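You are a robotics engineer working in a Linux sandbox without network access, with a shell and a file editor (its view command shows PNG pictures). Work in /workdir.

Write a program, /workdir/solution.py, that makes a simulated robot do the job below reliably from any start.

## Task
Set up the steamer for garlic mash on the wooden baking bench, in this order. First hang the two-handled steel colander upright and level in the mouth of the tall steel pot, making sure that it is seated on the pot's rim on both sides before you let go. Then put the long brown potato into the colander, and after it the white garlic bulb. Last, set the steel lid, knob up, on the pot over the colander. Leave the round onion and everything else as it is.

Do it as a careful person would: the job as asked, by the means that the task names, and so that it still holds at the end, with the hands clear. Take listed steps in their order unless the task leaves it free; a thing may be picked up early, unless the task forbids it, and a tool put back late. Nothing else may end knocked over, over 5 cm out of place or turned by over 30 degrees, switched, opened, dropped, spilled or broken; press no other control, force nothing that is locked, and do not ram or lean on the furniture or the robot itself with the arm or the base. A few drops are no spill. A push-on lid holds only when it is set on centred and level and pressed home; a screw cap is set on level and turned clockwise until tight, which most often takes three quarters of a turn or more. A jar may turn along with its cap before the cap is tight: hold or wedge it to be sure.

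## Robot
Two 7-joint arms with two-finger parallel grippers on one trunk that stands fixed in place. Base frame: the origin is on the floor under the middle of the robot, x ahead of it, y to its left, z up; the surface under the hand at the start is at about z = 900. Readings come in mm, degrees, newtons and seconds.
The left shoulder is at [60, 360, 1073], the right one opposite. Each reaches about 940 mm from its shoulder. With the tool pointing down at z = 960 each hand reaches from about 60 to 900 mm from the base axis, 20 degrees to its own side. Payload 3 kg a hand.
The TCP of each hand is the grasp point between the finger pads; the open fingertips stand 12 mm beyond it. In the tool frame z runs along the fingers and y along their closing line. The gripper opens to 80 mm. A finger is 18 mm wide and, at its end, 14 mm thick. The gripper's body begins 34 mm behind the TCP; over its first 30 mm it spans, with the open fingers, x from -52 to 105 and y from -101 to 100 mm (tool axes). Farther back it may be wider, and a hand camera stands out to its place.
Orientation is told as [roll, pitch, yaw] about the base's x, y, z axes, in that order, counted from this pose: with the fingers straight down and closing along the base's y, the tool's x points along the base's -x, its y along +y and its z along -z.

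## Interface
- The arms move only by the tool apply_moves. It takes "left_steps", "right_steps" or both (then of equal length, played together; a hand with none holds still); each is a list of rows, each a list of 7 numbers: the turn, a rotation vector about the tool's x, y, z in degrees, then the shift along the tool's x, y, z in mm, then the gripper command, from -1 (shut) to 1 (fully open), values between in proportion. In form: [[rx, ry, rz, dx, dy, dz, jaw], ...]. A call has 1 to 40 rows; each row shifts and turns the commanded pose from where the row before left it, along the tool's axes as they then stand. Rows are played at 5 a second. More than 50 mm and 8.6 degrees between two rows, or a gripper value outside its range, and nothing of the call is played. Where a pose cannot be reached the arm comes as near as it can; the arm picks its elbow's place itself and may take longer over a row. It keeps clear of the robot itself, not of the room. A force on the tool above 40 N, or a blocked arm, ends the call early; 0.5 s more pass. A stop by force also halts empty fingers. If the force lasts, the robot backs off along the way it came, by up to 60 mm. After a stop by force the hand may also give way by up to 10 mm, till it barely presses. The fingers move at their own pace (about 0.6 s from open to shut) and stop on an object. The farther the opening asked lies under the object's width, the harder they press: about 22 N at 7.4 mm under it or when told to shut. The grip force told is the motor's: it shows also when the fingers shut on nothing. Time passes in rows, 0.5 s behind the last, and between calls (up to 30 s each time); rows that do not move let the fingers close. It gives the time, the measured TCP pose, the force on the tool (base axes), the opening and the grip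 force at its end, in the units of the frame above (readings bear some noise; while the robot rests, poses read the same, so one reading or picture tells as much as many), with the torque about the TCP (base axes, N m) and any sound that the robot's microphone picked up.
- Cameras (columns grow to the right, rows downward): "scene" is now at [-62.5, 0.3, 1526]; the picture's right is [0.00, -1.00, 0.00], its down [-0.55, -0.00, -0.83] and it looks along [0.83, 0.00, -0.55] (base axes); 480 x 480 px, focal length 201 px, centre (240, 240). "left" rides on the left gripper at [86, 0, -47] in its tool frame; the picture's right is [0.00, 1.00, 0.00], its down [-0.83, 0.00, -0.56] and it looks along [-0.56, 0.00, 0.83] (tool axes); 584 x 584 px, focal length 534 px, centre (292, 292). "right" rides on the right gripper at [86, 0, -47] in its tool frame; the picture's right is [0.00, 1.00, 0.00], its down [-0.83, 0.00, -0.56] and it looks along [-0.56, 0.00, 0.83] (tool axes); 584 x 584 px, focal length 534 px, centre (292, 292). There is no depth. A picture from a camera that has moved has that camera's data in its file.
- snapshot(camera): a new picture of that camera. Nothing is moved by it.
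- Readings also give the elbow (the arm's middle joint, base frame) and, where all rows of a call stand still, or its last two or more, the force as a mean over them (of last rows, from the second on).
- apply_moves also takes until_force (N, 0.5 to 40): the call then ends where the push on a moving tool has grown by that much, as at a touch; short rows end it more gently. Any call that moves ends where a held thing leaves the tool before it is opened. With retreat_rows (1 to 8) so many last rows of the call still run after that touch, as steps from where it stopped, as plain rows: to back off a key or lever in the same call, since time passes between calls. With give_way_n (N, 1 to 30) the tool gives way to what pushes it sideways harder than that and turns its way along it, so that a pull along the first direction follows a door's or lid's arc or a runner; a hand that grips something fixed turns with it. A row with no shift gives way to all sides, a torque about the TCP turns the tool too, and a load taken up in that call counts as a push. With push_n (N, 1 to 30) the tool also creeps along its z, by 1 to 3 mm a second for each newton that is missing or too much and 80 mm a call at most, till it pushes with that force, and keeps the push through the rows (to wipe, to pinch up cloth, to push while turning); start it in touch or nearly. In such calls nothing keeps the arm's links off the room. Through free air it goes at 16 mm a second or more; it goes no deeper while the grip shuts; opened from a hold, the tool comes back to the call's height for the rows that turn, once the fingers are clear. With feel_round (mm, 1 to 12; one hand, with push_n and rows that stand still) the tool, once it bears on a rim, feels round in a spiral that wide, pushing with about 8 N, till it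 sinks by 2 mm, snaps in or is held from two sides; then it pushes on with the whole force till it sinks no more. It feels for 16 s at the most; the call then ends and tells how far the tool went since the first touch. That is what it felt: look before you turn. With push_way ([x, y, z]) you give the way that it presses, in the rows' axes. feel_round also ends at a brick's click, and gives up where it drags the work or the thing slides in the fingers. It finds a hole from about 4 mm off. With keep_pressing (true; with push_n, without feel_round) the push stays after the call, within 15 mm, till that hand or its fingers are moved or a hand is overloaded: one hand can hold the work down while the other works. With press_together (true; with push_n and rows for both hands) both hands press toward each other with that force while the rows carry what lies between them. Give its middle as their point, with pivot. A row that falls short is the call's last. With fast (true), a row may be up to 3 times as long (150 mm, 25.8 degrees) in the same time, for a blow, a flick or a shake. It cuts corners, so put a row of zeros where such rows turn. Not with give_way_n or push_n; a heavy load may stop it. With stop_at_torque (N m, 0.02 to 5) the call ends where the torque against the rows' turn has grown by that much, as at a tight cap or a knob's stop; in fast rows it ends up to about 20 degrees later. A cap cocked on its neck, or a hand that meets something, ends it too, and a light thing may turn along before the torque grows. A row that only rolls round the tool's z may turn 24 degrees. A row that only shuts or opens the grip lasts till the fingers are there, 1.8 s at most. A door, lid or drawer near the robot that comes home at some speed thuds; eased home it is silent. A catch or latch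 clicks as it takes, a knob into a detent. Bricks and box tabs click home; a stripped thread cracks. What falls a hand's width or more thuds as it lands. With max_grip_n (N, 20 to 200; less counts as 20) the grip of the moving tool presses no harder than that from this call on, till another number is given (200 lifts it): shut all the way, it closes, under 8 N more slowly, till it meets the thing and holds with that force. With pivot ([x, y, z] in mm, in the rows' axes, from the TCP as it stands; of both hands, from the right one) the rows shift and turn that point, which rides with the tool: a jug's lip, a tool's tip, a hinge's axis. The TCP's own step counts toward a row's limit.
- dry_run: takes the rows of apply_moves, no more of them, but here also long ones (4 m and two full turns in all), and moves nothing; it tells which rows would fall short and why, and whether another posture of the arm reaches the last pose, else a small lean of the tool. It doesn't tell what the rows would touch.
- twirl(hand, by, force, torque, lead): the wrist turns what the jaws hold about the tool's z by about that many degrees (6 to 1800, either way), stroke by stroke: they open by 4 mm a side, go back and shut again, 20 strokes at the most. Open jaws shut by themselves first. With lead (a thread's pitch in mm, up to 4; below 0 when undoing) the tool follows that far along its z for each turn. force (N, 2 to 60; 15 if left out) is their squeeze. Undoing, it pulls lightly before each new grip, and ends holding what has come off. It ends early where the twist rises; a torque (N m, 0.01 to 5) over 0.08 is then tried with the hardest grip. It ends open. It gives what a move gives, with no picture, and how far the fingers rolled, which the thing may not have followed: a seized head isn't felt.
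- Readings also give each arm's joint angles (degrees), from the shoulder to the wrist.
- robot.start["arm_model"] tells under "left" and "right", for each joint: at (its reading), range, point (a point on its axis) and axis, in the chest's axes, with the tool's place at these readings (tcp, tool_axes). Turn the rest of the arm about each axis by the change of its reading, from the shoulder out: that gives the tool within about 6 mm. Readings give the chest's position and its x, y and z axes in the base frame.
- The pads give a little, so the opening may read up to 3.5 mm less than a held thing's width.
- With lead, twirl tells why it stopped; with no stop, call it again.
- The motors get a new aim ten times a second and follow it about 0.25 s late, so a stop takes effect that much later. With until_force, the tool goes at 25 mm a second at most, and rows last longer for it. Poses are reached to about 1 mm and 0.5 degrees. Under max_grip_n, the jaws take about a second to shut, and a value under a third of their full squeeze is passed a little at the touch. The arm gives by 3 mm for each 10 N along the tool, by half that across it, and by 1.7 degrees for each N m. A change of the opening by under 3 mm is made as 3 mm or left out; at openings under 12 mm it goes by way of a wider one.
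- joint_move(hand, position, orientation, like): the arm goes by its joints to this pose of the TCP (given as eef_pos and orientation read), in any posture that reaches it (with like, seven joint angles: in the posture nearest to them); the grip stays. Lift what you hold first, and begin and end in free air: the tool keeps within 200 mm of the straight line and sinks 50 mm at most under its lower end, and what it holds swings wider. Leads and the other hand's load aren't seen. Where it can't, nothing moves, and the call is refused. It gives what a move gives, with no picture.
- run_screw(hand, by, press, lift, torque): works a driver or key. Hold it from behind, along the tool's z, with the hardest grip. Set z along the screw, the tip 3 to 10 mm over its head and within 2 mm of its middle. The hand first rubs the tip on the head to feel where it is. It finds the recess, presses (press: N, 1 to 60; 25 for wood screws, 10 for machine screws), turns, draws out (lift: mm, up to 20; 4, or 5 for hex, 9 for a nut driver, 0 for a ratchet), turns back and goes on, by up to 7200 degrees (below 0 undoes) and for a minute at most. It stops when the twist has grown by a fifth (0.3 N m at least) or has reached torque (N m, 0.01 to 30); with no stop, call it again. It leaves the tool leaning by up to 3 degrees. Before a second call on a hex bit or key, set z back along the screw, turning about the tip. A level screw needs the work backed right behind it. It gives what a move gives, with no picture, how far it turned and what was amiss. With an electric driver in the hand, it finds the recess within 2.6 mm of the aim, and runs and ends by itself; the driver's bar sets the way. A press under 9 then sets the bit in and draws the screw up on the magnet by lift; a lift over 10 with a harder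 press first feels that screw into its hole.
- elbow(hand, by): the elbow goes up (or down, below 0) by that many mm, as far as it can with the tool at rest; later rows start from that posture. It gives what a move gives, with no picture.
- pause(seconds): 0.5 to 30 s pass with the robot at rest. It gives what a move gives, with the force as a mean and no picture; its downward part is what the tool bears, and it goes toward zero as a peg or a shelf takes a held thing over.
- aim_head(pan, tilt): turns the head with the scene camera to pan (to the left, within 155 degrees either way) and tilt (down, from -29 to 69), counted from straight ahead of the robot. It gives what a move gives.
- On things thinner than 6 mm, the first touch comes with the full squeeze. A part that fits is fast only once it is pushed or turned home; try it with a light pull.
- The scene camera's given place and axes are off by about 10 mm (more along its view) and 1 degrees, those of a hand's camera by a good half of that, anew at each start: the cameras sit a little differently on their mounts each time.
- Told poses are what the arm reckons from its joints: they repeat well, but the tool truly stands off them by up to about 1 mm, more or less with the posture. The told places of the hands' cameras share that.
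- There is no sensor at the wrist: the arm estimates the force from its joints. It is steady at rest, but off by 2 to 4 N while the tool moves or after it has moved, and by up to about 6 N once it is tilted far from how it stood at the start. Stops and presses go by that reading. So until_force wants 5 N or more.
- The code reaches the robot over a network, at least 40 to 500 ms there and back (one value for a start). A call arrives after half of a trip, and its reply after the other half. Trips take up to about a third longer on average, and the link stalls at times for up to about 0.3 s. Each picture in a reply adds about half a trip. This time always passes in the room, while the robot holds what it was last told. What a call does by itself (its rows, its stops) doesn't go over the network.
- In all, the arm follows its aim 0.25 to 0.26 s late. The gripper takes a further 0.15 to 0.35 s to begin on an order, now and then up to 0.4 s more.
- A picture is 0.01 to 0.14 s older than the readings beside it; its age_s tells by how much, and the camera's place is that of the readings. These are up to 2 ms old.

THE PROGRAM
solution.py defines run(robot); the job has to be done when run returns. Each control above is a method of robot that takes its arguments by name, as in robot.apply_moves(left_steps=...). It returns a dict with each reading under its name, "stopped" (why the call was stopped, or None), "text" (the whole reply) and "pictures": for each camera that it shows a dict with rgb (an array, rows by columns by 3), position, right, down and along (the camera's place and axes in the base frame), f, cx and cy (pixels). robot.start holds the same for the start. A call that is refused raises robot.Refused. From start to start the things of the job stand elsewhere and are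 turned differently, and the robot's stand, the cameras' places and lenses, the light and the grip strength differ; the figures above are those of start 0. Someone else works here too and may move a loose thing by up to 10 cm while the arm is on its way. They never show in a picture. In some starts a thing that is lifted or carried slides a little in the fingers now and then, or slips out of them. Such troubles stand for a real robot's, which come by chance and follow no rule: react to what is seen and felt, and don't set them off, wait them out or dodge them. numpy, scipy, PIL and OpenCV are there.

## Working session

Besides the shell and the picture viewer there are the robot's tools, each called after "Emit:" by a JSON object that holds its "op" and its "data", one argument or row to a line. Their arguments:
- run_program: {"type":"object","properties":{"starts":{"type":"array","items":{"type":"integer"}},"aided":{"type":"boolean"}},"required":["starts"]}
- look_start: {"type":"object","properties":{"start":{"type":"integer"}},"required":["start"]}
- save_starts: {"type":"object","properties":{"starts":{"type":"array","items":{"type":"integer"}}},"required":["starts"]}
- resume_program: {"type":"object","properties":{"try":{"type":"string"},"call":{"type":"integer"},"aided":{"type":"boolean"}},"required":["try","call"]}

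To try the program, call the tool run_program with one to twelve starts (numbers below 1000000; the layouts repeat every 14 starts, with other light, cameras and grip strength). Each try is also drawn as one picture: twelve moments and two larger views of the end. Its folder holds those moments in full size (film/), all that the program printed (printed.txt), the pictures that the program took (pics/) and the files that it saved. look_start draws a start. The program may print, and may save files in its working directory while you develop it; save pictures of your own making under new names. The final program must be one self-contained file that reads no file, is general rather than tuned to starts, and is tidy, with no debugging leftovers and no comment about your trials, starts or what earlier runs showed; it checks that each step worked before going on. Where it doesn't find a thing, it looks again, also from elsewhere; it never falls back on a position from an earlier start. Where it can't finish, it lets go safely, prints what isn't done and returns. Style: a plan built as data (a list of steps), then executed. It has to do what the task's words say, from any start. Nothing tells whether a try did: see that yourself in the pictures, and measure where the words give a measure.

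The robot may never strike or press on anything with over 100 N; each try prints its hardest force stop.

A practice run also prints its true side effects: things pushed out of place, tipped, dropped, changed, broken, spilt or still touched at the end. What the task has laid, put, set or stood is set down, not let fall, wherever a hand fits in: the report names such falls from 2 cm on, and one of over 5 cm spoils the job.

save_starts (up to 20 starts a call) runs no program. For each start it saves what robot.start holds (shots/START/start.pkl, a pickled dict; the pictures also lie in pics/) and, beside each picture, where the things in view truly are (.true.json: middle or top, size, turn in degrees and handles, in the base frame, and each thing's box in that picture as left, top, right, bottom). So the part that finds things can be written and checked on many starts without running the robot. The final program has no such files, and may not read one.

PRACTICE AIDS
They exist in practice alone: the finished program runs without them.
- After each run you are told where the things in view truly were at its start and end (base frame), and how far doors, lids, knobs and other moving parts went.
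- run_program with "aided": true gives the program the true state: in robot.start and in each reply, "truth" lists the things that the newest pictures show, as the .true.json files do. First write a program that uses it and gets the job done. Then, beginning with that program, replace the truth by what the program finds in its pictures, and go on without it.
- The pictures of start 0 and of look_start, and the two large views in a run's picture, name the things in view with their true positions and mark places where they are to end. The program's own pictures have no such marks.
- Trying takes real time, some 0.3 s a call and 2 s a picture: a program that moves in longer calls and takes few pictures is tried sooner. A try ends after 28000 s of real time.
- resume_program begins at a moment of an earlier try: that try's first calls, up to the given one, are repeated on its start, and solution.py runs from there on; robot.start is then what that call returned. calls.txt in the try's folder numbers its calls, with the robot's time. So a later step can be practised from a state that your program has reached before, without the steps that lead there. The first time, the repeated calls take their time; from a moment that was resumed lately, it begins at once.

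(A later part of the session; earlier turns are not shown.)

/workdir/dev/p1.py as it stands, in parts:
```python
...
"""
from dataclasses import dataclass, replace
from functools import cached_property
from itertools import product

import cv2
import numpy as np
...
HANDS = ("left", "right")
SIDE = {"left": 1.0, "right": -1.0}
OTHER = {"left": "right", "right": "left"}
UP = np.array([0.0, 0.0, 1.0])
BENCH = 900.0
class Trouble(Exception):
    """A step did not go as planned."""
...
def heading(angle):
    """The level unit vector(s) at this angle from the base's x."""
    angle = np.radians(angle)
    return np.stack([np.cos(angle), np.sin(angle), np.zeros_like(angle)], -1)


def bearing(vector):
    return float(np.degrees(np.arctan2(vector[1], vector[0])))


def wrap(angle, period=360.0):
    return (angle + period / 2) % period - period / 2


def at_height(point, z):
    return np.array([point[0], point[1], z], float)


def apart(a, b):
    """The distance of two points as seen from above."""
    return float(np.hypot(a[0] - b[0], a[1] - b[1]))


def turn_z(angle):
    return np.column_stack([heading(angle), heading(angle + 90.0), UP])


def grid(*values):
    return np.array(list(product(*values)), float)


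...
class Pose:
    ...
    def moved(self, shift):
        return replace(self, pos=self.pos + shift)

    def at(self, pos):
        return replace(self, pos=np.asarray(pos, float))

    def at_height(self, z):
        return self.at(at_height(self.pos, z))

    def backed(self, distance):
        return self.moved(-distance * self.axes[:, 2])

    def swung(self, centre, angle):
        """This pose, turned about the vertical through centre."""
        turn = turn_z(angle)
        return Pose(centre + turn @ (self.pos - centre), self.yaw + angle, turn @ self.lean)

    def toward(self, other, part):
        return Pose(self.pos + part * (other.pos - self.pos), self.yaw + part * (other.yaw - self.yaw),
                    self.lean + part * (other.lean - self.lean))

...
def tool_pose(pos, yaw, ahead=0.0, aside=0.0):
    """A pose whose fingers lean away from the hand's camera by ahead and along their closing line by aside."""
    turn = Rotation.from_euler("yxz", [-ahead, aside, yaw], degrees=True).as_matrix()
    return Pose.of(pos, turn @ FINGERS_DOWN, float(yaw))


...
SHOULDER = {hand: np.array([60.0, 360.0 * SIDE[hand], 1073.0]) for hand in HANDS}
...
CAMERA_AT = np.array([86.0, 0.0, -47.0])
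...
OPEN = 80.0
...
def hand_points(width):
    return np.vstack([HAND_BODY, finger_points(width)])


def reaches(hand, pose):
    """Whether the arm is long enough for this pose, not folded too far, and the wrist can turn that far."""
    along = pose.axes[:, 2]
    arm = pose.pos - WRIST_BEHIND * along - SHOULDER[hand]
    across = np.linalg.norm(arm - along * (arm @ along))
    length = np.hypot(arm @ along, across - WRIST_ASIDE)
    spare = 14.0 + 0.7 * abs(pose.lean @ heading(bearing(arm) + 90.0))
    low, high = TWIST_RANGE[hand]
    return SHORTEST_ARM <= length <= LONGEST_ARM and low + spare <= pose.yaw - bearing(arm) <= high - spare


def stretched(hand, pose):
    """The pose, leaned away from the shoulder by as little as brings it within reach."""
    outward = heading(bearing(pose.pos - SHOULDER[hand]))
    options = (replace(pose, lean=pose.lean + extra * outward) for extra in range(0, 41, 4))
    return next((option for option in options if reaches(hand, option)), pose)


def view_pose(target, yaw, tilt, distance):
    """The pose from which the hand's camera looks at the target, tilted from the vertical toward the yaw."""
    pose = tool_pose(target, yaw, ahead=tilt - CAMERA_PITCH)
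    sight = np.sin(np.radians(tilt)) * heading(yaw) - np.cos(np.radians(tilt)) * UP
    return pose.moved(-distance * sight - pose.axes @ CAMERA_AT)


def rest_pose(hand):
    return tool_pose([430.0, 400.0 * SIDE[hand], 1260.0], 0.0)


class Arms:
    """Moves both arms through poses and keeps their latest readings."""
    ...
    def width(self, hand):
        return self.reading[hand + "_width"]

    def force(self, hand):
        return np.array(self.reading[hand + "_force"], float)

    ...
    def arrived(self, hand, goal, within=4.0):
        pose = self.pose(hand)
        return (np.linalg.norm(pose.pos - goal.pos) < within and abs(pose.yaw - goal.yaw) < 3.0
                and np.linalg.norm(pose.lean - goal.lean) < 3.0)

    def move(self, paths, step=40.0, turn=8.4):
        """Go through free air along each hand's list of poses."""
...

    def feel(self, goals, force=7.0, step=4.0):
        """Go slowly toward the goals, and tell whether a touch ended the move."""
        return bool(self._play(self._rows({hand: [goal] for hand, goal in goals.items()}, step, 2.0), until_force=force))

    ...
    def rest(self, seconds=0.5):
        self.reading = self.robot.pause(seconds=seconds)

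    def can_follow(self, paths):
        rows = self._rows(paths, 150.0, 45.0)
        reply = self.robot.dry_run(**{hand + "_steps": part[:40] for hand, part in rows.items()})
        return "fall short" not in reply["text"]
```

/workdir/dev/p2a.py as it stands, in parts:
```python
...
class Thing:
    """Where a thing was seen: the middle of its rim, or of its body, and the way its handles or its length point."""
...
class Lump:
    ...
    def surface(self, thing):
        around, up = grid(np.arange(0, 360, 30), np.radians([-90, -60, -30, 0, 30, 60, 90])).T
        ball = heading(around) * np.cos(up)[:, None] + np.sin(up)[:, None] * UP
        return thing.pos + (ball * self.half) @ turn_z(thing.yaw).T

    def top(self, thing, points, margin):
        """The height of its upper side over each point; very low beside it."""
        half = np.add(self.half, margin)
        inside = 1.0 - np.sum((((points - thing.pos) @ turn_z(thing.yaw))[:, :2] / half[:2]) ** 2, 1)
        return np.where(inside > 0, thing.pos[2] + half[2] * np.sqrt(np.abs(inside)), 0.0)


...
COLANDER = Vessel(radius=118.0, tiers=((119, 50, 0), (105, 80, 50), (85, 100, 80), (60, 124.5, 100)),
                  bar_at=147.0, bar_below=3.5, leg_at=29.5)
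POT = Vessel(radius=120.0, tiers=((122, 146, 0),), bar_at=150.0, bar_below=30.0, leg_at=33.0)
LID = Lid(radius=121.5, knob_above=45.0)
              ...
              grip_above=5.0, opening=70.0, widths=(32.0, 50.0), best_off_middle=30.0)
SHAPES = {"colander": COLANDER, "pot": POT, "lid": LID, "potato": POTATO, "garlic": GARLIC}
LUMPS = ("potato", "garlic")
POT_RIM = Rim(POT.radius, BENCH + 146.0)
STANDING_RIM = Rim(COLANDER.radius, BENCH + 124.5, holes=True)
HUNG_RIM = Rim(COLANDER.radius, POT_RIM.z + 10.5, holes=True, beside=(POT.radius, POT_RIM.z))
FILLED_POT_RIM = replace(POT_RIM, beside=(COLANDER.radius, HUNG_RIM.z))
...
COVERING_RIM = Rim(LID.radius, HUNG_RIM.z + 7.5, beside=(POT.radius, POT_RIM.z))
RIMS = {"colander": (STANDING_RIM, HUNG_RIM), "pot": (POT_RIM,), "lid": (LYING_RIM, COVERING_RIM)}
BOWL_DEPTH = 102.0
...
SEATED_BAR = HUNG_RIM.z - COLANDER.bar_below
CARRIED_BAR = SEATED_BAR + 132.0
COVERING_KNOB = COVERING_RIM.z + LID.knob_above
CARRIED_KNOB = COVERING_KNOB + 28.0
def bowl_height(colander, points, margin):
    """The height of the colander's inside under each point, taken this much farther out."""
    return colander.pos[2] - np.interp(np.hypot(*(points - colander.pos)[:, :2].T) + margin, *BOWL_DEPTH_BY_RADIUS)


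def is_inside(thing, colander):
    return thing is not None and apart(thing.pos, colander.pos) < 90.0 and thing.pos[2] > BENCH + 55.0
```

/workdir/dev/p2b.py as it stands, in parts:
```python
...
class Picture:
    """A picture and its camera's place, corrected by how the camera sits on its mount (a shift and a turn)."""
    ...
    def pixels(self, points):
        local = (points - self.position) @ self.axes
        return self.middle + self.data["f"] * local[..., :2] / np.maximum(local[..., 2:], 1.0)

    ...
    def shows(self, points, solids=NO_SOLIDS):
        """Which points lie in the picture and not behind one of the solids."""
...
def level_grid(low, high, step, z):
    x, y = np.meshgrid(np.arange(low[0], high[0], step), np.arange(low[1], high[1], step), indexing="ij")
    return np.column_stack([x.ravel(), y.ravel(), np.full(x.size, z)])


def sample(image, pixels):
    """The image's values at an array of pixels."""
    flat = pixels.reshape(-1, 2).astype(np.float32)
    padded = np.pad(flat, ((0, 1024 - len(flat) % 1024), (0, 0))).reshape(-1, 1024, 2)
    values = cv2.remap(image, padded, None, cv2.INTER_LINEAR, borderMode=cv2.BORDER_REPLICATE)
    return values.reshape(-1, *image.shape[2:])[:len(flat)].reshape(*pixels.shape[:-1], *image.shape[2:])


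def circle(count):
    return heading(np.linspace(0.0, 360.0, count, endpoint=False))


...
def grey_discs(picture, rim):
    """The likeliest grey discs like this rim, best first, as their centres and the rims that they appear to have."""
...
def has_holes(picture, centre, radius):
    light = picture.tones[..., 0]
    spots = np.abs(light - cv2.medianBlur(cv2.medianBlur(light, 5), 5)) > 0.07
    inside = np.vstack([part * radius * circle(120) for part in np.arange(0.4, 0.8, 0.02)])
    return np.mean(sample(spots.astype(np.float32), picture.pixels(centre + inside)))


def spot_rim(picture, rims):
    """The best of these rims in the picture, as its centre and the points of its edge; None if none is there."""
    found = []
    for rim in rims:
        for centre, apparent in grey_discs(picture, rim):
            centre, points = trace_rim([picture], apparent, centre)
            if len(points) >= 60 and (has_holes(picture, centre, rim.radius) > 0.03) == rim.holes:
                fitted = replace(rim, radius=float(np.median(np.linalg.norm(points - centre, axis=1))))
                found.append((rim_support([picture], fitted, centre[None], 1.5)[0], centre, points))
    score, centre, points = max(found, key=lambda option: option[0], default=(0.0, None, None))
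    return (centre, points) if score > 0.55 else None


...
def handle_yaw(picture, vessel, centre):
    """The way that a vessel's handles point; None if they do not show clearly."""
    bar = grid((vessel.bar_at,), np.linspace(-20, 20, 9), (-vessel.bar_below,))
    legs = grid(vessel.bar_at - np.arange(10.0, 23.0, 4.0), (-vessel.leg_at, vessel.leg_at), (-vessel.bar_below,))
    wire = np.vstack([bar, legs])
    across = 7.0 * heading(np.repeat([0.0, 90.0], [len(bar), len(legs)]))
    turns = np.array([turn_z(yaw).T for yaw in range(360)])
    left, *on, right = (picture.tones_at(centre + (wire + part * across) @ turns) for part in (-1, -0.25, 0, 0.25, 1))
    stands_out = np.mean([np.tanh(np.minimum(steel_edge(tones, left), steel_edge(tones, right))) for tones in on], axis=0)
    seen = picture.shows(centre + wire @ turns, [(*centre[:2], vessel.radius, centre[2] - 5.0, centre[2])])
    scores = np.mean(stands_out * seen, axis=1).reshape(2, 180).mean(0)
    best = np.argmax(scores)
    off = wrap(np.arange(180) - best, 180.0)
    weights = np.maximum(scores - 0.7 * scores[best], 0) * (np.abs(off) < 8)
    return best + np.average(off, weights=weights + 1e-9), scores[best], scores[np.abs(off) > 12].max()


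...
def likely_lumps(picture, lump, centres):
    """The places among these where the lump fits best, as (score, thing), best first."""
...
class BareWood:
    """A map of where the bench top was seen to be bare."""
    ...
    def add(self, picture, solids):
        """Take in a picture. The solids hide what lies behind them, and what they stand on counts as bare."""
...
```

View /tmp/a.png

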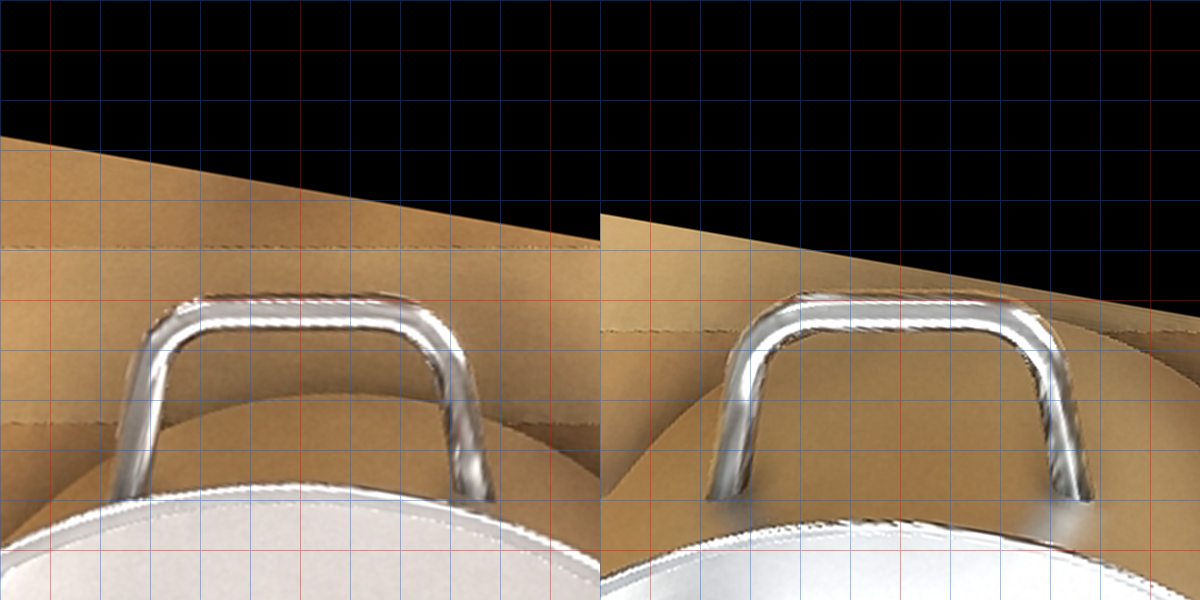

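```bash
cd /workdir; python3 - <<'E'
s=open('dev/p2a.py').read()
s=s.replace("bar_at=150.0, bar_below=30.0, leg_at=33.0","bar_at=148.0, bar_below=30.0, leg_at=31.5")
open('dev/p2a.py','w').write(s)
s=open('dev/p2b.py').read()
s=s.replace("return np.mean(sample(spots.astype(np.float32), picture.pixels(centre + inside)))","return np.mean(sample(spots.astype(np.float32), picture.pixels(centre + inside))) > 0.026")
s=s.replace("(has_holes(picture, centre, rim.radius) > 0.03) == rim.holes","has_holes(picture, centre, rim.radius) == rim.holes")
s=s.replace("    return best + np.average(off, weights=weights + 1e-9), scores[best], scores[np.abs(off) > 12].max()",
"    return best + np.average(off, weights=weights) if scores[best] > 1.25 * scores[np.abs(off) > 12].max() else None")
open('dev/p2b.py','w').write(s)
s=open('dev/p1.py').read()
s=s.replace('''    def feel(self,''','''    def carry(self, goals, step=25.0):
        """Go to the goals so that hands which hold one thing together keep their places on it."""
        here = {hand: self.pose(hand) for hand in goals}
        middle = np.mean([pose.pos for pose in here.values()], axis=0)
        shift = np.mean([goal.pos for goal in goals.values()], axis=0) - middle
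        turn = np.mean([goals[hand].yaw - here[hand].yaw for hand in goals])
        parts = np.linspace(0, 1, int(abs(turn) / 8.0) + 2)[1:] if len(goals) > 1 else (1.0,)
        self.move({hand: [here[hand].toward(goal, part).at(here[hand].swung(middle, part * turn).pos + part * shift)
                          for part in parts] for hand, goal in goals.items()}, step)

    def feel(self,''')
open('dev/p1.py','w').write(s)
E
cat > dev/p3.py <<'E'


# ---------------------------------------------------------------- planning round the things

SAFE_HEIGHT = 1122.0
CLUTTER_TOP = BENCH + 125.0
HOOK_LEAN, HOOK_OPENING, HOOK_APPROACH = 45.0, 40.0, 60.0
RIM_LEAN, RIM_OPENING = 15.0, 45.0
PICK_APPROACH = 75.0
RELEASE_PLAY = 12.0


def shortfall(gap, wanted):
    return max(0.0, wanted - gap)


def cheapest(options):
    """The possible choices among (cost, choice) pairs, best first."""
    return [choice for cost, choice in sorted(options, key=lambda option: option[0]) if cost < np.inf]


def nearer_hand(point):
    return "left" if point[1] > 0 else "right"


class Bench:
    """What is known of the bench: where the job's things are, and where bare wood was seen."""

    def __init__(self):
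        self.things = {}
        self.bare = BareWood()

    def is_at(self, name, rim):
        return name in self.things and self.things[name].pos[2] == rim.z

    def solids(self, without=()):
        return np.reshape([solid for name, thing in self.things.items() if name not in without
                           for solid in SHAPES[name].solids(thing)], (-1, 5))

    def safe_height(self):
        """The height from which on a hand passes over everything."""
        return np.max(self.solids()[:, 4] + 50.0, initial=SAFE_HEIGHT)

    def note(self, name, thing):
        self.things[name] = thing
        if name == "colander" and self.is_at(name, HUNG_RIM):
            self.things["pot"] = replace(self.things.get("pot", thing), pos=at_height(thing.pos, POT_RIM.z))

    def lumps_in(self, picture, name):
        """The likely places of a vegetable in a picture, on the bench or in the colander, best first."""
        lump = SHAPES[name]
        found = likely_lumps(picture, lump, picture.places(BENCH + lump.half[2], 6.0, self.solids(LUMPS)))
        if self.is_at("colander", HUNG_RIM):
            colander = self.things["colander"]
            centres = level_grid(colander.pos - 72.0, colander.pos + 73.0, 4.0, 0.0)
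            centres[:, 2] = bowl_height(colander, centres, 0.35 * lump.half[2]) + lump.half[2]
            found += likely_lumps(picture, lump, centres[(centres[:, 2] < colander.pos[2] - 25.0) & picture.shows(centres)])
        return sorted(found, key=lambda option: -option[0])

    def spot(self, picture, name):
        """Find a thing in a hand's picture and note its place; None if the picture does not show it well."""
        if name in LUMPS:
            thing = next((thing for score, thing in self.lumps_in(picture, name) if score > 0.55), None)
        else:
            centre, _ = spot_rim(picture, RIMS[name])
            yaw = 0.0 if centre is None or name == "lid" else handle_yaw(picture, SHAPES[name], centre)
            thing = None if centre is None or yaw is None else Thing(centre, yaw)
        if thing is not None:
            self.note(name, thing)
        return thing

    def hints(self, picture, name):
        """Where the head's picture shows something like this thing that is not another of the job's things."""
        if name in LUMPS:
            places = [thing.pos for _, thing in self.lumps_in(picture, name)[:2]]
        else:
            places = [centre for centre, _ in grey_discs(picture, RIMS[name][0])]
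        return sorted(places, key=lambda place: self.gap(place[None], (name,)) < 0.0)

    def gap(self, points, without=()):
        """The least distance of the points from the job's things."""
        x, y, radius, low, high = self.solids(without).T
        out = np.hypot(points[:, :1] - x, points[:, 1:2] - y) - radius
        up = np.maximum(points[:, 2:] - high, low - points[:, 2:])
        return np.min(np.hypot(np.maximum(out, 0), np.maximum(up, 0)) + np.minimum(np.maximum(out, up), 0), initial=np.inf)

    def crowding(self, poses, width, without=()):
        """What it costs to bring the hand to these poses so near to things; infinite where it would touch."""
        points = np.vstack([pose.place(hand_points(width)) for pose in poses])
        gap = self.gap(points, without)
        if gap < 4.0 or points[:, 2].min() < BENCH + 4.0:
            return np.inf
        clutter_gap = np.hypot(self.bare.room(points), np.maximum(points[:, 2] - CLUTTER_TOP, 0))
        return 4.0 * shortfall(gap, 18.0) + 1.5 * shortfall(clutter_gap.min(), 25.0)


def plan_view(bench, hand, target, distance, tilt, yaw, yaw_weight):
    """The view of the target that is nearest to this tilt and yaw, and in reach and not blocked."""
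    options = grid(np.arange(-210, 211, 10), np.arange(0, 61, 5))
    costs = np.abs(options[:, 1] - tilt) + yaw_weight * np.abs(options[:, 0] - yaw)
    own = [name for name, thing in bench.things.items() if apart(thing.pos, target) < 100.0]
    for view_yaw, view_tilt in options[np.argsort(costs, kind="stable")]:
        pose = view_pose(target, view_yaw, view_tilt, distance)
        if pose.pos[2] > bench.safe_height() - 12.0 and reaches(hand, pose):
            if bench.gap(np.linspace(target + 30.0 * UP, pose.place(CAMERA_AT), 12), own) > 35.0:
                return pose
    raise Trouble(f"the {hand} hand has no view of a place")


def handle_grips(centre, yaw, ahead):
    """Both hands on the bars of the colander's handles, leaning inward so that a finger lies under each bar."""
    return {hand: tool_pose(centre + SIDE[hand] * COLANDER.bar_at * heading(yaw), yaw - 90.0, ahead,
                            -SIDE[hand] * HOOK_LEAN) for hand in HANDS}


def handle_cost(bench, centre, yaw, ahead):
    """How awkward it is for both hands to hold the colander's handles with its rim at this centre."""
    grips = handle_grips(centre - COLANDER.bar_below * UP, yaw, ahead)
    if abs(yaw - 90.0) > 32.0 or not all(reaches(hand, grip) and reaches(hand, grip.at_height(CARRIED_BAR))
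                                         for hand, grip in grips.items()):
        return np.inf
    return sum(bench.crowding([grip.backed(part * HOOK_APPROACH) for part in (0.0, 0.5, 1.0)], HOOK_OPENING, ("colander",))
               for grip in grips.values())


def plan_seat(bench, leans=(0.0, 10.0, 20.0, 30.0)):
    """The way that the colander's handles shall point in the pot, and how far the hands lean ahead to reach there."""
    centre = at_height(bench.things["pot"].pos, HUNG_RIM.z)
    for yaw, ahead in cheapest((handle_cost(bench, centre, yaw, ahead) + abs(yaw - 90.0) + 2.0 * ahead, (yaw, ahead))
                               for yaw, ahead in grid(np.arange(60, 121, 10), leans)):
        return yaw, ahead
    raise Trouble("the hands cannot take the colander to the pot")


def standing_cost(bench, centre):
    """How near the colander comes to other things, or to the bench's edge, if it stands here."""
    foot, bowl, rim, handles = (at_height(centre, BENCH + z) + radius * circle(24)
                                for radius, z in ((60, 5), (85, 45), (118, 100), (150, 120)))
    gap = bench.gap(np.vstack([foot, bowl, rim, handles]), ("colander",))
    room = min(bench.bare.room(foot, to_edge=True).min(), bench.bare.room(np.vstack([bowl, rim])).min() + 10.0)
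    return np.inf if gap < 5.0 else 4.0 * shortfall(gap, 25.0) + 4.0 * shortfall(room, 35.0)


def plan_turn(bench, ahead):
    """A hand, and the poses along which it carries the colander by its rim to where both hands get at its handles."""
    colander = bench.things["colander"]
    hand = nearer_hand(colander.pos)
    places = []
    for shift in grid(np.arange(-180, 91, 30), np.arange(-120, 121, 30), (0,)):
        on_the_way = max(standing_cost(bench, colander.pos + part * shift) for part in (0.5, 1.0))
        places += [(on_the_way + handle_cost(bench, colander.pos + shift, yaw, ahead) + 0.06 * np.linalg.norm(shift)
                    + 0.3 * abs(yaw - 90.0), (shift, yaw)) for yaw in (75.0, 90.0, 105.0) if on_the_way < np.inf]
    for shift, yaw in cheapest(places)[:12]:
        short_way = wrap(yaw - colander.yaw, 180.0)
        paths = []
        for turn, off_handle, flip in product((short_way, short_way - np.copysign(180.0, short_way)),
                                              (45, 65, 90, 115, 135, 225, 245, 270, 295, 315), (1, -1)):
            side = colander.yaw + off_handle
            grip = tool_pose(colander.pos + 112.0 * heading(side), wrap(side - 90.0 * flip), aside=-RIM_LEAN * flip)
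            path = [grip.backed(-11.5).swung(colander.pos, part * turn).moved(part * shift) for part in np.linspace(0, 1, 7)]
            if all(reaches(hand, pose) and reaches(hand, pose.backed(PICK_APPROACH)) for pose in path):
                paths.append((bench.crowding(path, RIM_OPENING, ("colander",)) + 0.4 * abs(turn) + 0.05 * abs(grip.yaw), path))
        for path in cheapest(paths):
            return hand, path
    raise Trouble("there is no room to turn the colander")


def plan_pick(bench, hand, name, wrist_yaw):
    """The grip on the potato or the garlic that is most nearly straight from above and keeps clear of the rest."""
    thing, lump = bench.things[name], SHAPES[name]
    skews = (0, -10, 10, -20, 20) if lump.is_long else np.arange(-90, 90, 15)
    options = []
    for skew, half_turns, ahead, aside in product(skews, (-1, 0, 1), (0, -15, 15, -30, 30), (0, -10, 10, -20, 20)):
        yaw = thing.yaw + skew + 180.0 * half_turns
        cost = abs(skew) * lump.is_long + 0.5 * abs(ahead) + 1.2 * abs(aside) + 0.02 * abs(yaw - wrist_yaw)
        options.append((cost, (yaw, ahead, aside)))
    best = np.inf, None
    for cost, (yaw, ahead, aside) in sorted(options):
        if cost >= best[0]:
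            break
        grip = tool_pose(thing.pos + lump.grip_above * UP, yaw, ahead, aside)
        way = [grip.backed(part * PICK_APPROACH) for part in np.linspace(0, 1, 6)]
        way += [way[-1].moved(rise * UP) for rise in np.arange(15.0, 121.0, 15.0)]
        if reaches(hand, way[0]) and reaches(hand, way[-1]):
            best = min(best, (cost + bench.crowding(way, lump.opening, (name,)), grip), key=lambda option: option[0])
    if best[1] is None:
        raise Trouble(f"the {hand} hand cannot get at the {name}")
    return best[1]


def plan_place(bench, hand, name, held, width):
    """The pose in the colander from which the held points have the least way to go, with the hand clear of the bowl."""
    colander, lump = bench.things["colander"], SHAPES[name]
    others = [other for other in LUMPS if other != name and is_inside(bench.things.get(other), colander)]
    outward = bearing(colander.pos - SHOULDER[hand])
    body = hand_points(width + RELEASE_PLAY)
    options = []
    for yaw, ahead in grid(outward + np.arange(-200, 201, 20), (5, -5, -12, -20, -28, -36)):
        upright = tool_pose(colander.pos, yaw, ahead)
        for shift in grid(np.arange(-48, 49, 8), (-4, 0, 4), (0,)) @ turn_z(yaw).T:
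            parts, load = upright.place(body) + shift, upright.place(held) + shift
            both = np.vstack([parts, load])
            rise = max(np.max(bowl_height(colander, parts, 3.0) - parts[:, 2]),
                       np.max(bowl_height(colander, load, 0.0) - load[:, 2]),
                       *(np.max(SHAPES[other].top(bench.things[other], both, 3.0) - both[:, 2]) for other in others))
            fall = load[:, 2].min() + rise - (colander.pos[2] - BOWL_DEPTH)
            off_middle = abs(apart(load.mean(0), colander.pos) - lump.best_off_middle)
            options.append((fall + 0.15 * off_middle + 0.1 * abs(ahead) + 0.01 * abs(yaw - outward), (upright, shift + rise * UP)))
    for upright, shift in cheapest(options):
        pose = upright.moved(shift)
        if reaches(hand, pose) and reaches(hand, pose.at_height(SAFE_HEIGHT)):
            return pose
    raise Trouble(f"the {hand} hand cannot reach into the colander")


def plan_lid(bench, hand):
    """A grip on the lid's knob, and the same grip turned so that it reaches over the pot."""
    knob = bench.things["lid"].pos + LID.knob_above * UP
    over_pot = at_height(bench.things["colander"].pos, CARRIED_KNOB)
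    outward = bearing(over_pot - SHOULDER[hand])
    without = ("lid", "colander", "pot") if bench.is_at("lid", COVERING_RIM) else ("lid",)
    options = []
    for ahead, half_turn in ((0, 0), (10, 0), (18, 0), (26, 0), (-30, 180), (-42, 180)):
        end = tool_pose(over_pot, outward - half_turn * SIDE[hand], ahead)
        for turn in np.arange(-90, 91, 15):
            grip = tool_pose(knob, end.yaw + turn, ahead)
            if all(reaches(hand, pose) for pose in (grip, grip.at_height(CARRIED_KNOB + 40.0), end, end.moved(40.0 * UP))):
                way = [grip.moved(rise * UP) for rise in (0.0, 25.0, 50.0, PICK_APPROACH)]
                options.append((abs(ahead) + 0.1 * abs(turn) + bench.crowding(way, OPEN, without), (grip, end)))
    for choice in cheapest(options):
        return choice
    raise Trouble(f"the {hand} hand cannot take the lid to the pot")
E
python3 - <<'E'
s=open('/workdir/dev/p2b.py').read()
s=s.replace('''as its centre and the points of its edge; None if none is there."""''','''as its centre and the points of its edge; None for both if none is there."""''')
s=s.replace("return (centre, points) if score > 0.55 else None","return (centre, points) if score > 0.55 else (None, None)")
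open('/workdir/dev/p2b.py','w').write(s)
E
cat > dev/p4.py <<'E'


# ---------------------------------------------------------------- the job

VIEW_DISTANCE = {"colander": 370.0, "pot": 390.0, "lid": 380.0, "potato": 340.0, "garlic": 340.0}
CALIBRATION_VIEWS = ((-60.0, 25.0, 350.0), (60.0, 25.0, 350.0), (0.0, 40.0, 450.0))
WATCH_VIEWS = ((55.0, 52.0, 400.0), (75.0, 52.0, 420.0), (40.0, 56.0, 450.0), (90.0, 56.0, 470.0))
SWEEP = grid((480, 740), np.arange(-600, 601, 240), (BENCH + 40.0,))
WIRE_WIDTHS, RIM_WIDTHS, KNOB_WIDTHS = (2.5, 9.0), (1.2, 9.0), (33.0, 45.0)
SEAT_FORCE = 3.5


@dataclass(frozen=True)
class Hold:
    """What the hands hold: where they took it, how high it travels, how wide it is and how far they open to let go."""
    grips: dict
    height: float
    widths: tuple
    opening: float


class Job:
    def __init__(self, robot):
        self.robot, self.arms, self.bench = robot, Arms(robot), Bench()
        self.mounts = {"scene": np.zeros(6)}
        self.overview = None
        self.hold = None

    # ------------------------------------------------------------ moving

    def way_to(self, hand, goal):
        """Poses that lead a hand over the top of everything to the goal."""
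        height = self.bench.safe_height()
        return [pose.at_height(max(pose.pos[2], height)) for pose in (self.arms.pose(hand), goal)] + [goal]

    def park(self, *hands):
        paths = {hand: self.way_to(hand, rest_pose(hand)) for hand in hands if not self.arms.arrived(hand, rest_pose(hand), 20.0)}
        if paths:
            self.arms.move(paths)

    def travel(self, goals, opening=OPEN):
        """Bring empty hands to these poses, with a hand that has none out of the way."""
        self.park(*(hand for hand in HANDS if hand not in goals))
        self.arms.opening.update(dict.fromkeys(goals, opening))
        self.arms.move({hand: self.way_to(hand, goal) for hand, goal in goals.items()})

    def take(self, hold):
        """Ease the open fingers onto a thing and shut them."""
        if self.arms.feel(hold.grips, force=10.0, step=5.0):
            raise Trouble("the fingers met something on their way in")
        self.hold = hold
        self.arms.grip(hold.grips, 0.0)
        self.check_hold()

    def holds(self, hand):
        return self.hold.widths[0] <= self.arms.width(hand) <= self.hold.widths[1]

    def check_hold(self):
        if not all(map(self.holds, self.hold.grips)):
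            raise Trouble("the fingers do not hold what they should")

    def lift(self, height):
        self.arms.carry({hand: self.arms.pose(hand).at_height(height) for hand in self.hold.grips}, step=20.0)
        self.check_hold()

    def let_go(self, opening):
        hands, self.hold = list(self.hold.grips), None
        self.arms.grip(hands, opening)
        return hands

    def back_off(self, hands):
        self.arms.move({hand: [self.arms.pose(hand).backed(PICK_APPROACH)] for hand in hands}, step=20.0)

    def put_back(self):
        """Set what is held down where it was taken."""
        grips = self.hold.grips
        if all(map(self.holds, grips)):
            if any(apart(self.arms.pose(hand).pos, grip.pos) > 10.0 for hand, grip in grips.items()):
                self.lift(self.hold.height)
                self.arms.carry({hand: grip.at_height(self.hold.height) for hand, grip in grips.items()})
            self.arms.feel({hand: grip.moved(-4.0 * UP) for hand, grip in grips.items()}, step=5.0)

    def recover(self):
        """After trouble, set down what is held, free the fingers and take both hands to their resting places."""
        if self.hold:
            with suppress(Trouble):
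                self.put_back()
            self.let_go(self.hold.opening)
        with suppress(Trouble):
            low = [hand for hand in HANDS if self.arms.pose(hand).pos[2] < self.bench.safe_height() - 20.0]
            if low:
                self.back_off(low)
        for hand in HANDS:
            try:
                self.park(hand)
            except Trouble:
                self.arms.unwind(hand)

    # ------------------------------------------------------------ looking

    def picture(self, camera):
        return Picture(camera, self.robot.snapshot(camera=camera)["pictures"][camera], self.mounts.get(camera))

    def view(self, hand, target, distance, tilt=10.0, yaw=None):
        """A hand's picture of a place; from about this yaw, or with the wrist as it is."""
        wanted, weight = (self.arms.pose(hand).yaw, 0.1) if yaw is None else (yaw, 1.0)
        self.travel({hand: plan_view(self.bench, hand, target, distance, tilt, wanted, weight)})
        return self.picture(hand)

    def take_in(self, picture):
        """Learn what else a picture shows: bare wood, and vegetables that are not yet known."""
        if picture.is_calibrated:
            for name in LUMPS:
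                if name not in self.bench.things:
                    self.bench.spot(picture, name)
            self.bench.bare.add(picture, self.bench.solids())

    def places_to_look(self, name):
        """Where a thing was last seen, from two sides; where the head sees its like; then all over the bench."""
        last = self.bench.things.get(name)
        if last is not None:
            yield last.pos, None
            yield last.pos, bearing(last.pos - SHOULDER[nearer_hand(last.pos)]) + 70.0
        if last is not None or self.overview is None:
            self.park(*HANDS)
            self.overview = self.picture("scene")
        for place in self.bench.hints(self.overview, name):
            yield place, None
        for place in sorted(SWEEP, key=lambda place: apart(place, SWEEP.mean(0) if last is None else last.pos)):
            yield place, None

    def find(self, name):
        """Look at a thing squarely from above, searching for it if need be."""
        for place, yaw in self.places_to_look(name):
            for _ in range(3):
                picture = self.view(nearer_hand(place), place, VIEW_DISTANCE[name], yaw=yaw)
                thing = self.bench.spot(picture, name)
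                if thing is None:
                    break
                self.take_in(picture)
                if apart(thing.pos, place) < 45.0:
                    return thing
                place = thing.pos
        raise Trouble(f"the {name} is nowhere to be seen")

    def confirm(self, name, hands, rim):
        """Check with the cameras of the waiting hands that a round thing still stands where it was seen."""
        pos = self.bench.things[name].pos
        centre = locate_rim([self.picture(hand) for hand in hands], rim, pos, 18.0)
        if centre is None or apart(centre, pos) > 5.0:
            raise Trouble(f"the {name} is no longer where it was")

    def watch(self, hand, goal, rim, load_solids):
        """Carry the load to a pose over the pot while the other hand's camera measures where the pot stands now."""
        watcher, colander = OTHER[hand], self.bench.things["colander"]
        for yaw, tilt, distance in WATCH_VIEWS:
            pose = view_pose(colander.pos, -SIDE[watcher] * yaw, tilt, distance)
            paths = {hand: [goal], watcher: [pose]}
            if reaches(watcher, pose) and self.arms.can_follow(paths):
                self.arms.move(paths, step=30.0)
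                self.check_hold()
                centre = locate_rim([self.picture(watcher)], rim, colander.pos, 120.0, load_solids)
                if centre is not None:
                    return at_height(centre - colander.pos, 0.0)
        raise Trouble("the pot is not to be seen under the hand")

    def follow_pot(self, hand, goal, rim, shape, below):
        """Bring the load, whose middle hangs so far below the hand, over the pot; and after the pot if that has moved."""
        for _ in range(3):
            solids = np.vstack([shape.solids(Thing(goal.pos - below * UP, goal.yaw)), hand_solids(goal)])
            shift = self.watch(hand, goal, rim, solids)
            if np.linalg.norm(shift) < 4.0:
                return goal
            goal = goal.moved(shift)
            for name, thing in list(self.bench.things.items()):
                if name == "colander" or is_inside(thing, self.bench.things["colander"]):
                    self.bench.note(name, replace(thing, pos=thing.pos + shift))
        raise Trouble("the pot does not stay in its place")

    # ------------------------------------------------------------ the steps

    def calibrate(self, name):
        """Learn how the camera of the nearer hand sits on its mount, from several views of a round thing."""
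        thing = self.find(name)
        for hand in sorted(HANDS, key=lambda hand: hand != nearer_hand(thing.pos)):
            if hand not in self.mounts:
                pictures = [self.view(hand, thing.pos, distance, tilt, yaw) for yaw, tilt, distance in CALIBRATION_VIEWS]
                sightings = [(picture, spot_rim(picture, RIMS[name][:1])[1]) for picture in pictures]
                if any(points is None for _, points in sightings):
                    raise Trouble(f"the {name} was lost from view")
                mount, misfit = fit_mount(sightings, RIMS[name][0])
                if misfit > 0.9:
                    raise Trouble(f"the views of the {name} do not agree")
                self.mounts[hand] = mount
                for picture in pictures:
                    picture = Picture(hand, picture.data, mount)
                    self.bench.spot(picture, name)
                    self.take_in(picture)
                return

    def survey(self):
        self.find("pot")
        for name in LUMPS[::-1]:
            if name not in self.bench.things:
                self.find(name)

    def turn_colander(self, ahead):
        """Carry the colander by its rim, just clear of the bench, to where both hands get at its handles."""
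        hand, path = plan_turn(self.bench, ahead)
        self.travel({hand: path[0].backed(PICK_APPROACH)}, RIM_OPENING)
        self.confirm("colander", [hand], STANDING_RIM)
        self.take(Hold({hand: path[0]}, path[0].pos[2] + 12.0, RIM_WIDTHS, RIM_OPENING))
        self.arms.move({hand: [pose.at_height(self.hold.height) for pose in path]}, step=15.0, turn=5.0)
        self.arms.feel({hand: path[-1].moved(-2.0 * UP)})
        self.back_off(self.let_go(RIM_OPENING))
        colander, turn = self.bench.things["colander"], path[-1].yaw - path[0].yaw
        self.bench.note("colander", Thing(path[-1].pos + turn_z(turn) @ (colander.pos - path[0].pos), colander.yaw + turn))

    def centre_over_pot(self, ahead):
        """Carry the colander over the pot, and after it if the hands' cameras see that it has moved."""
        for _ in range(4):
            pot = self.bench.things["pot"]
            yaw, _ = plan_seat(self.bench, (ahead,))
            self.arms.carry(handle_grips(at_height(pot.pos, CARRIED_BAR), yaw, ahead))
            self.check_hold()
            carried = Thing(at_height(pot.pos, CARRIED_BAR + COLANDER.bar_below), yaw)
            centre = locate_rim([self.picture(hand) for hand in HANDS], POT_RIM, pot.pos, 120.0, COLANDER.solids(carried))
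            if centre is None:
                break
            if apart(centre, pot.pos) < 3.5:
                return carried
            self.bench.note("pot", replace(pot, pos=centre))
        raise Trouble("the pot is not under the colander")

    def seat_colander(self):
        """Lower the colander until the pot's rim bears it at the right height under each hand."""
        self.lift(SEATED_BAR + 75.0)
        if self.arms.feel({hand: self.arms.pose(hand).at_height(SEATED_BAR + 9.0) for hand in HANDS}, force=9.0):
            raise Trouble("the colander caught on the pot")
        self.arms.rest()
        hanging = {hand: self.arms.force(hand)[2] for hand in HANDS}
        self.arms.feel({hand: self.arms.pose(hand).at_height(SEATED_BAR - 1.5) for hand in HANDS}, step=1.5)
        for _ in range(5):
            self.arms.rest()
            loose = [hand for hand in HANDS if self.arms.force(hand)[2] - hanging[hand] < SEAT_FORCE]
            if not loose:
                break
            self.arms.move({hand: [self.arms.pose(hand).moved(-1.2 * UP)] for hand in loose})
        if loose or any(abs(self.arms.pose(hand).pos[2] - SEATED_BAR) > 5.0 for hand in HANDS):
            raise Trouble("the colander is not seated on both sides")

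    def hang_colander(self):
        colander = self.find("colander")
        if self.bench.is_at("colander", HUNG_RIM):
            return
        _, ahead = plan_seat(self.bench)
        if handle_cost(self.bench, colander.pos, colander.yaw % 180.0, ahead) > 40.0:
            self.turn_colander(ahead)
            colander = self.find("colander")
        if handle_cost(self.bench, colander.pos, colander.yaw % 180.0, ahead) == np.inf:
            raise Trouble("the hands cannot get at the colander's handles")
        grips = handle_grips(colander.pos - COLANDER.bar_below * UP, colander.yaw % 180.0, ahead)
        self.travel({hand: grip.backed(HOOK_APPROACH) for hand, grip in grips.items()}, HOOK_OPENING)
        self.confirm("colander", HANDS, STANDING_RIM)
        self.take(Hold(grips, CARRIED_BAR, WIRE_WIDTHS, HOOK_OPENING))
        self.lift(CARRIED_BAR)
        carried = self.centre_over_pot(ahead)
        self.seat_colander()
        self.back_off(self.let_go(HOOK_OPENING))
        self.bench.note("colander", replace(carried, pos=at_height(carried.pos, HUNG_RIM.z)))

    def colander_hangs(self):
        self.find("colander")
        return self.bench.is_at("colander", HUNG_RIM)

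    def put_in(self, name):
        lump, thing = SHAPES[name], self.find(name)
        if is_inside(thing, self.bench.things["colander"]):
            return
        hand = nearer_hand(thing.pos)
        grip = plan_pick(self.bench, hand, name, self.arms.pose(hand).yaw)
        self.travel({hand: grip.backed(PICK_APPROACH)}, lump.opening)
        seen = self.bench.spot(self.picture(hand), name)
        if seen is None or apart(seen.pos, thing.pos) > 6.0:
            raise Trouble(f"the {name} is no longer where it was")
        self.take(Hold({hand: grip}, SAFE_HEIGHT, lump.widths, lump.opening))
        self.back_off([hand])
        self.lift(SAFE_HEIGHT)
        held = (lump.surface(thing) - grip.pos) @ grip.axes
        place = plan_place(self.bench, hand, name, held, self.arms.width(hand))
        over = self.follow_pot(hand, place.at_height(SAFE_HEIGHT), HUNG_RIM, lump, lump.grip_above)
        self.arms.move({hand: [over.at_height(place.pos[2] + 45.0)]}, step=20.0)
        self.arms.feel({hand: over.at_height(place.pos[2] - 15.0)})
        self.bench.note(name, Thing(self.arms.pose(hand).place(held).mean(0), thing.yaw + over.yaw - grip.yaw))
        self.let_go(self.arms.width(hand) + RELEASE_PLAY)
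        self.arms.move({hand: [over]}, step=20.0)

    def lies_inside(self, name):
        return is_inside(self.find(name), self.bench.things["colander"])

    def set_lid(self):
        hand = nearer_hand(self.find("lid").pos)
        grip, over = plan_lid(self.bench, hand)
        self.travel({hand: grip.moved(PICK_APPROACH * UP)})
        self.picture(hand)
        self.take(Hold({hand: grip}, CARRIED_KNOB, KNOB_WIDTHS, OPEN))
        self.lift(CARRIED_KNOB)
        over = self.follow_pot(hand, over, FILLED_POT_RIM, LID, LID.knob_above)
        if not self.arms.feel({hand: over.at_height(COVERING_KNOB - 10.0)}, step=2.5):
            raise Trouble("the lid did not come to rest on the pot")
        self.let_go(OPEN)
        self.arms.move({hand: [over.moved(40.0 * UP)]}, step=20.0)
        self.bench.note("lid", Thing(at_height(over.pos, COVERING_RIM.z)))

    def lid_covers(self):
        lid = self.find("lid")
        return self.bench.is_at("lid", COVERING_RIM) and apart(lid.pos, self.bench.things["colander"].pos) < 7.0

    def attempt(self, step):
        """Carry a step out until its check passes, and tell whether it did."""
        for _ in range(step.tries):
            try:
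                step.act(self, *step.things)
                if step.check is None or step.check(self, *step.things):
                    return True
                print(f"{step.title}: the check failed")
            except (Trouble, self.robot.Refused) as trouble:
                print(f"{step.title}: {trouble}")
            with suppress(Trouble, self.robot.Refused):
                self.recover()
        return False


@dataclass(frozen=True)
class Step:
    title: str
    act: Callable
    check: Callable = None
    things: tuple = ()
    tries: int = 6


PLAN = [
    Step("calibrate one hand's camera on the colander", Job.calibrate, things=("colander",), tries=3),
    Step("calibrate the other hand's camera on the lid", Job.calibrate, things=("lid",), tries=3),
    Step("find the pot and the vegetables", Job.survey, tries=2),
    Step("hang the colander in the pot", Job.hang_colander, Job.colander_hangs),
    Step("put the potato into the colander", Job.put_in, Job.lies_inside, ("potato",)),
    Step("put the garlic into the colander", Job.put_in, Job.lies_inside, ("garlic",)),
    Step("set the lid on the pot", Job.set_lid, Job.lid_covers),
    Step("take the hands clear", Job.recover, tries=2),
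]


def run(robot):
    job = Job(robot)
    for number, step in enumerate(PLAN):
        if not job.attempt(step):
            print("Not done: " + "; ".join(left.title for left in PLAN[number:]))
            return
    print("The steamer is set up.")
E
python3 - <<'E'
s=open('/workdir/dev/p1.py').read()
s=s.replace("from dataclasses import","from contextlib import suppress\nfrom dataclasses import").replace("from itertools import product\n","from itertools import product\nfrom typing import Callable\n")
a=s.index('def stretched('); b=s.index('def view_pose(')
s=s[:a]+s[b:]
s=s.replace('''def reaches(hand, pose):''','''def hand_solids(pose):
    """Upright cylinders (x, y, radius, foot, top) that cover the fingers and the body of a hand."""
    balls = [(0, 0, -10, 45)] + [(0, y, -65, 45) for y in (-65, 0, 65)] + [(75, 0, -55, 35), (0, 0, -140, 60)]
    return [(*pose.place(np.array(ball[:3]))[:2], ball[3], *(pose.place(np.array(ball[:3]))[2] + 0.7 * ball[3] * np.array([-1, 1])))
            for ball in balls]


def reaches(hand, pose):''')
s=s.replace('''    def can_follow(''','''    def unwind(self, hand):
        """Take an arm by its joints to its resting place, in a posture like the one that it began in."""
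        self.reading = self.robot.joint_move(hand=hand, position=rest_pose(hand).pos.tolist(), orientation=[0.0, 0.0, 0.0],
                                             like=self.start_posture[hand])

    def can_follow(''')
open('/workdir/dev/p1.py','w').write(s)
E
cat > dev/harness.py <<'E'


# ---- development harness (not part of the final program)
import json as _json, time as _time, traceback as _tb, sys as _sys
_TN={'colander':'colander','stock pot':'pot','stock pot lid':'lid','potato':'potato','garlic bulb':'garlic'}
_S=dict(T={},shots=[],job=None,log=open('log.txt','w'))
def _log(*a): print(*a,file=_S['log'],flush=True)
def _who(): return '<'.join(f.name for f in _tb.extract_stack()[::-1] if hasattr(Job,f.name) and not f.name.startswith('_') and f.name not in('attempt','picture'))
def _truth(r):
    for t in r.get('truth') or []:
        n=_TN.get(t['name'])
        if n is None: continue
        o=_S['T'].get(n)
        if o is not None and (np.linalg.norm(np.array(o['centre'])-t['centre'])>2.5 or abs(o['tilt']-t['tilt'])>2): _log('  TRUE',n,o['centre'],o['yaw'],'->',t['centre'],t['yaw'],'tilt',t['tilt'])
        _S['T'][n]=t
_play0=Arms._play
def _play(self,rows,**o):
    s=_play0(self,rows,**o); r=self.reading
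    for h in rows: _log(f"   {r['t']:.1f} {_who()} {h} {r[h+'_eef_pos']} y{self.pose(h).yaw:.0f} F{r[h+'_force']} w{r[h+'_width']} q{[round(x) for x in r[h+'_joint angles']]} {s or ''}")
    extra=[l for l in r['text'].split('\n') if not l.startswith(('t:','left_','right_','left joints','right joints','chest','head','stopped'))]
    if extra: _log('   TEXT',extra)
    return s
Arms._play=_play
_rest0=Arms.rest
def _rest(self,*a):
    _rest0(self,*a); r=self.reading; _log('   rest',*[(r[h+'_eef_pos'][2],r[h+'_force']) for h in HANDS])
Arms.rest=_rest
def _picture(self,camera):
    r=self.robot.snapshot(camera=camera); _truth(r); m=self.mounts.get(camera)
    _S['shots'].append(dict(cam=camera,tag=_who(),T=dict(_S['T']),mount=None if m is None else list(m),things={n:[*map(float,t.pos),float(t.yaw)] for n,t in self.bench.things.items()},
        poses={h:[*map(float,self.arms.pose(h).pos),self.arms.pose(h).yaw,*map(float,self.arms.pose(h).lean)] for h in HANDS}))
    _json.dump(_S['shots'],open('shots.json','w')); _log(' PIC',len(_S['shots'])-1,camera,_who())
    return Picture(camera,r['pictures'][camera],m)
Job.picture=_picture
def _err(n,pos,yaw=None):
    t=_S['T'].get(n)
    return '' if t is None else f"err {np.round((pos-t['centre'])[:2],1)}"+('' if yaw is None else f" yaw {wrap(yaw-t['yaw'],180):.1f}")
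_spot0=Bench.spot
def _spot(self,p,n):
    t=_spot0(self,p,n)
    if t is not None or 'take_in' not in _who(): _log('  SPOT',n,None if t is None else f"{np.round(t.pos,1)} {t.yaw:.0f} {_err(n,t.pos,t.yaw)}")
    return t
Bench.spot=_spot
_loc0=locate_rim
def locate_rim(pictures,rim,near,within,*a):
    c=_loc0(pictures,rim,near,within,*a); n='lid' if rim.radius==LID.radius else 'colander' if rim.holes else 'pot'
    _log('  LOCATE',n,None if c is None else f"{np.round(c-near,1)[:2]} {_err(n,c)}"); return c
_fit0=fit_mount
def fit_mount(*a):
    r=_fit0(*a); _log('  MOUNT',np.round(r[0],2),round(r[1],2)); return r
_att0=Job.attempt
def _attempt(self,step):
    _log('STEP',step.title); return _att0(self,step)
Job.attempt=_attempt
_rec0=Job.recover
def recover(self):
    _log('RECOVER'); return _rec0(self)
Job.recover=recover
_run0=run
def run(robot):
    _truth(robot.start); _run0(robot); print('cpu',round(_time.process_time()))
E
cat > dev/build.sh <<'E'
#!/bin/sh
cd /workdir/dev; cat p1.py p2a.py p2b.py p3.py p4.py "$@" > ../solution.py; python3 -c "compile(open('../solution.py').read(),'s','exec')"; wc -l ../solution.py
E
chmod +x dev/build.sh; dev/build.sh harness.py; python3 -m pyflakes solution.py 2>&1 | head
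```

```text
1369 ../solution.py
python3.13: No module named pyflakes
```

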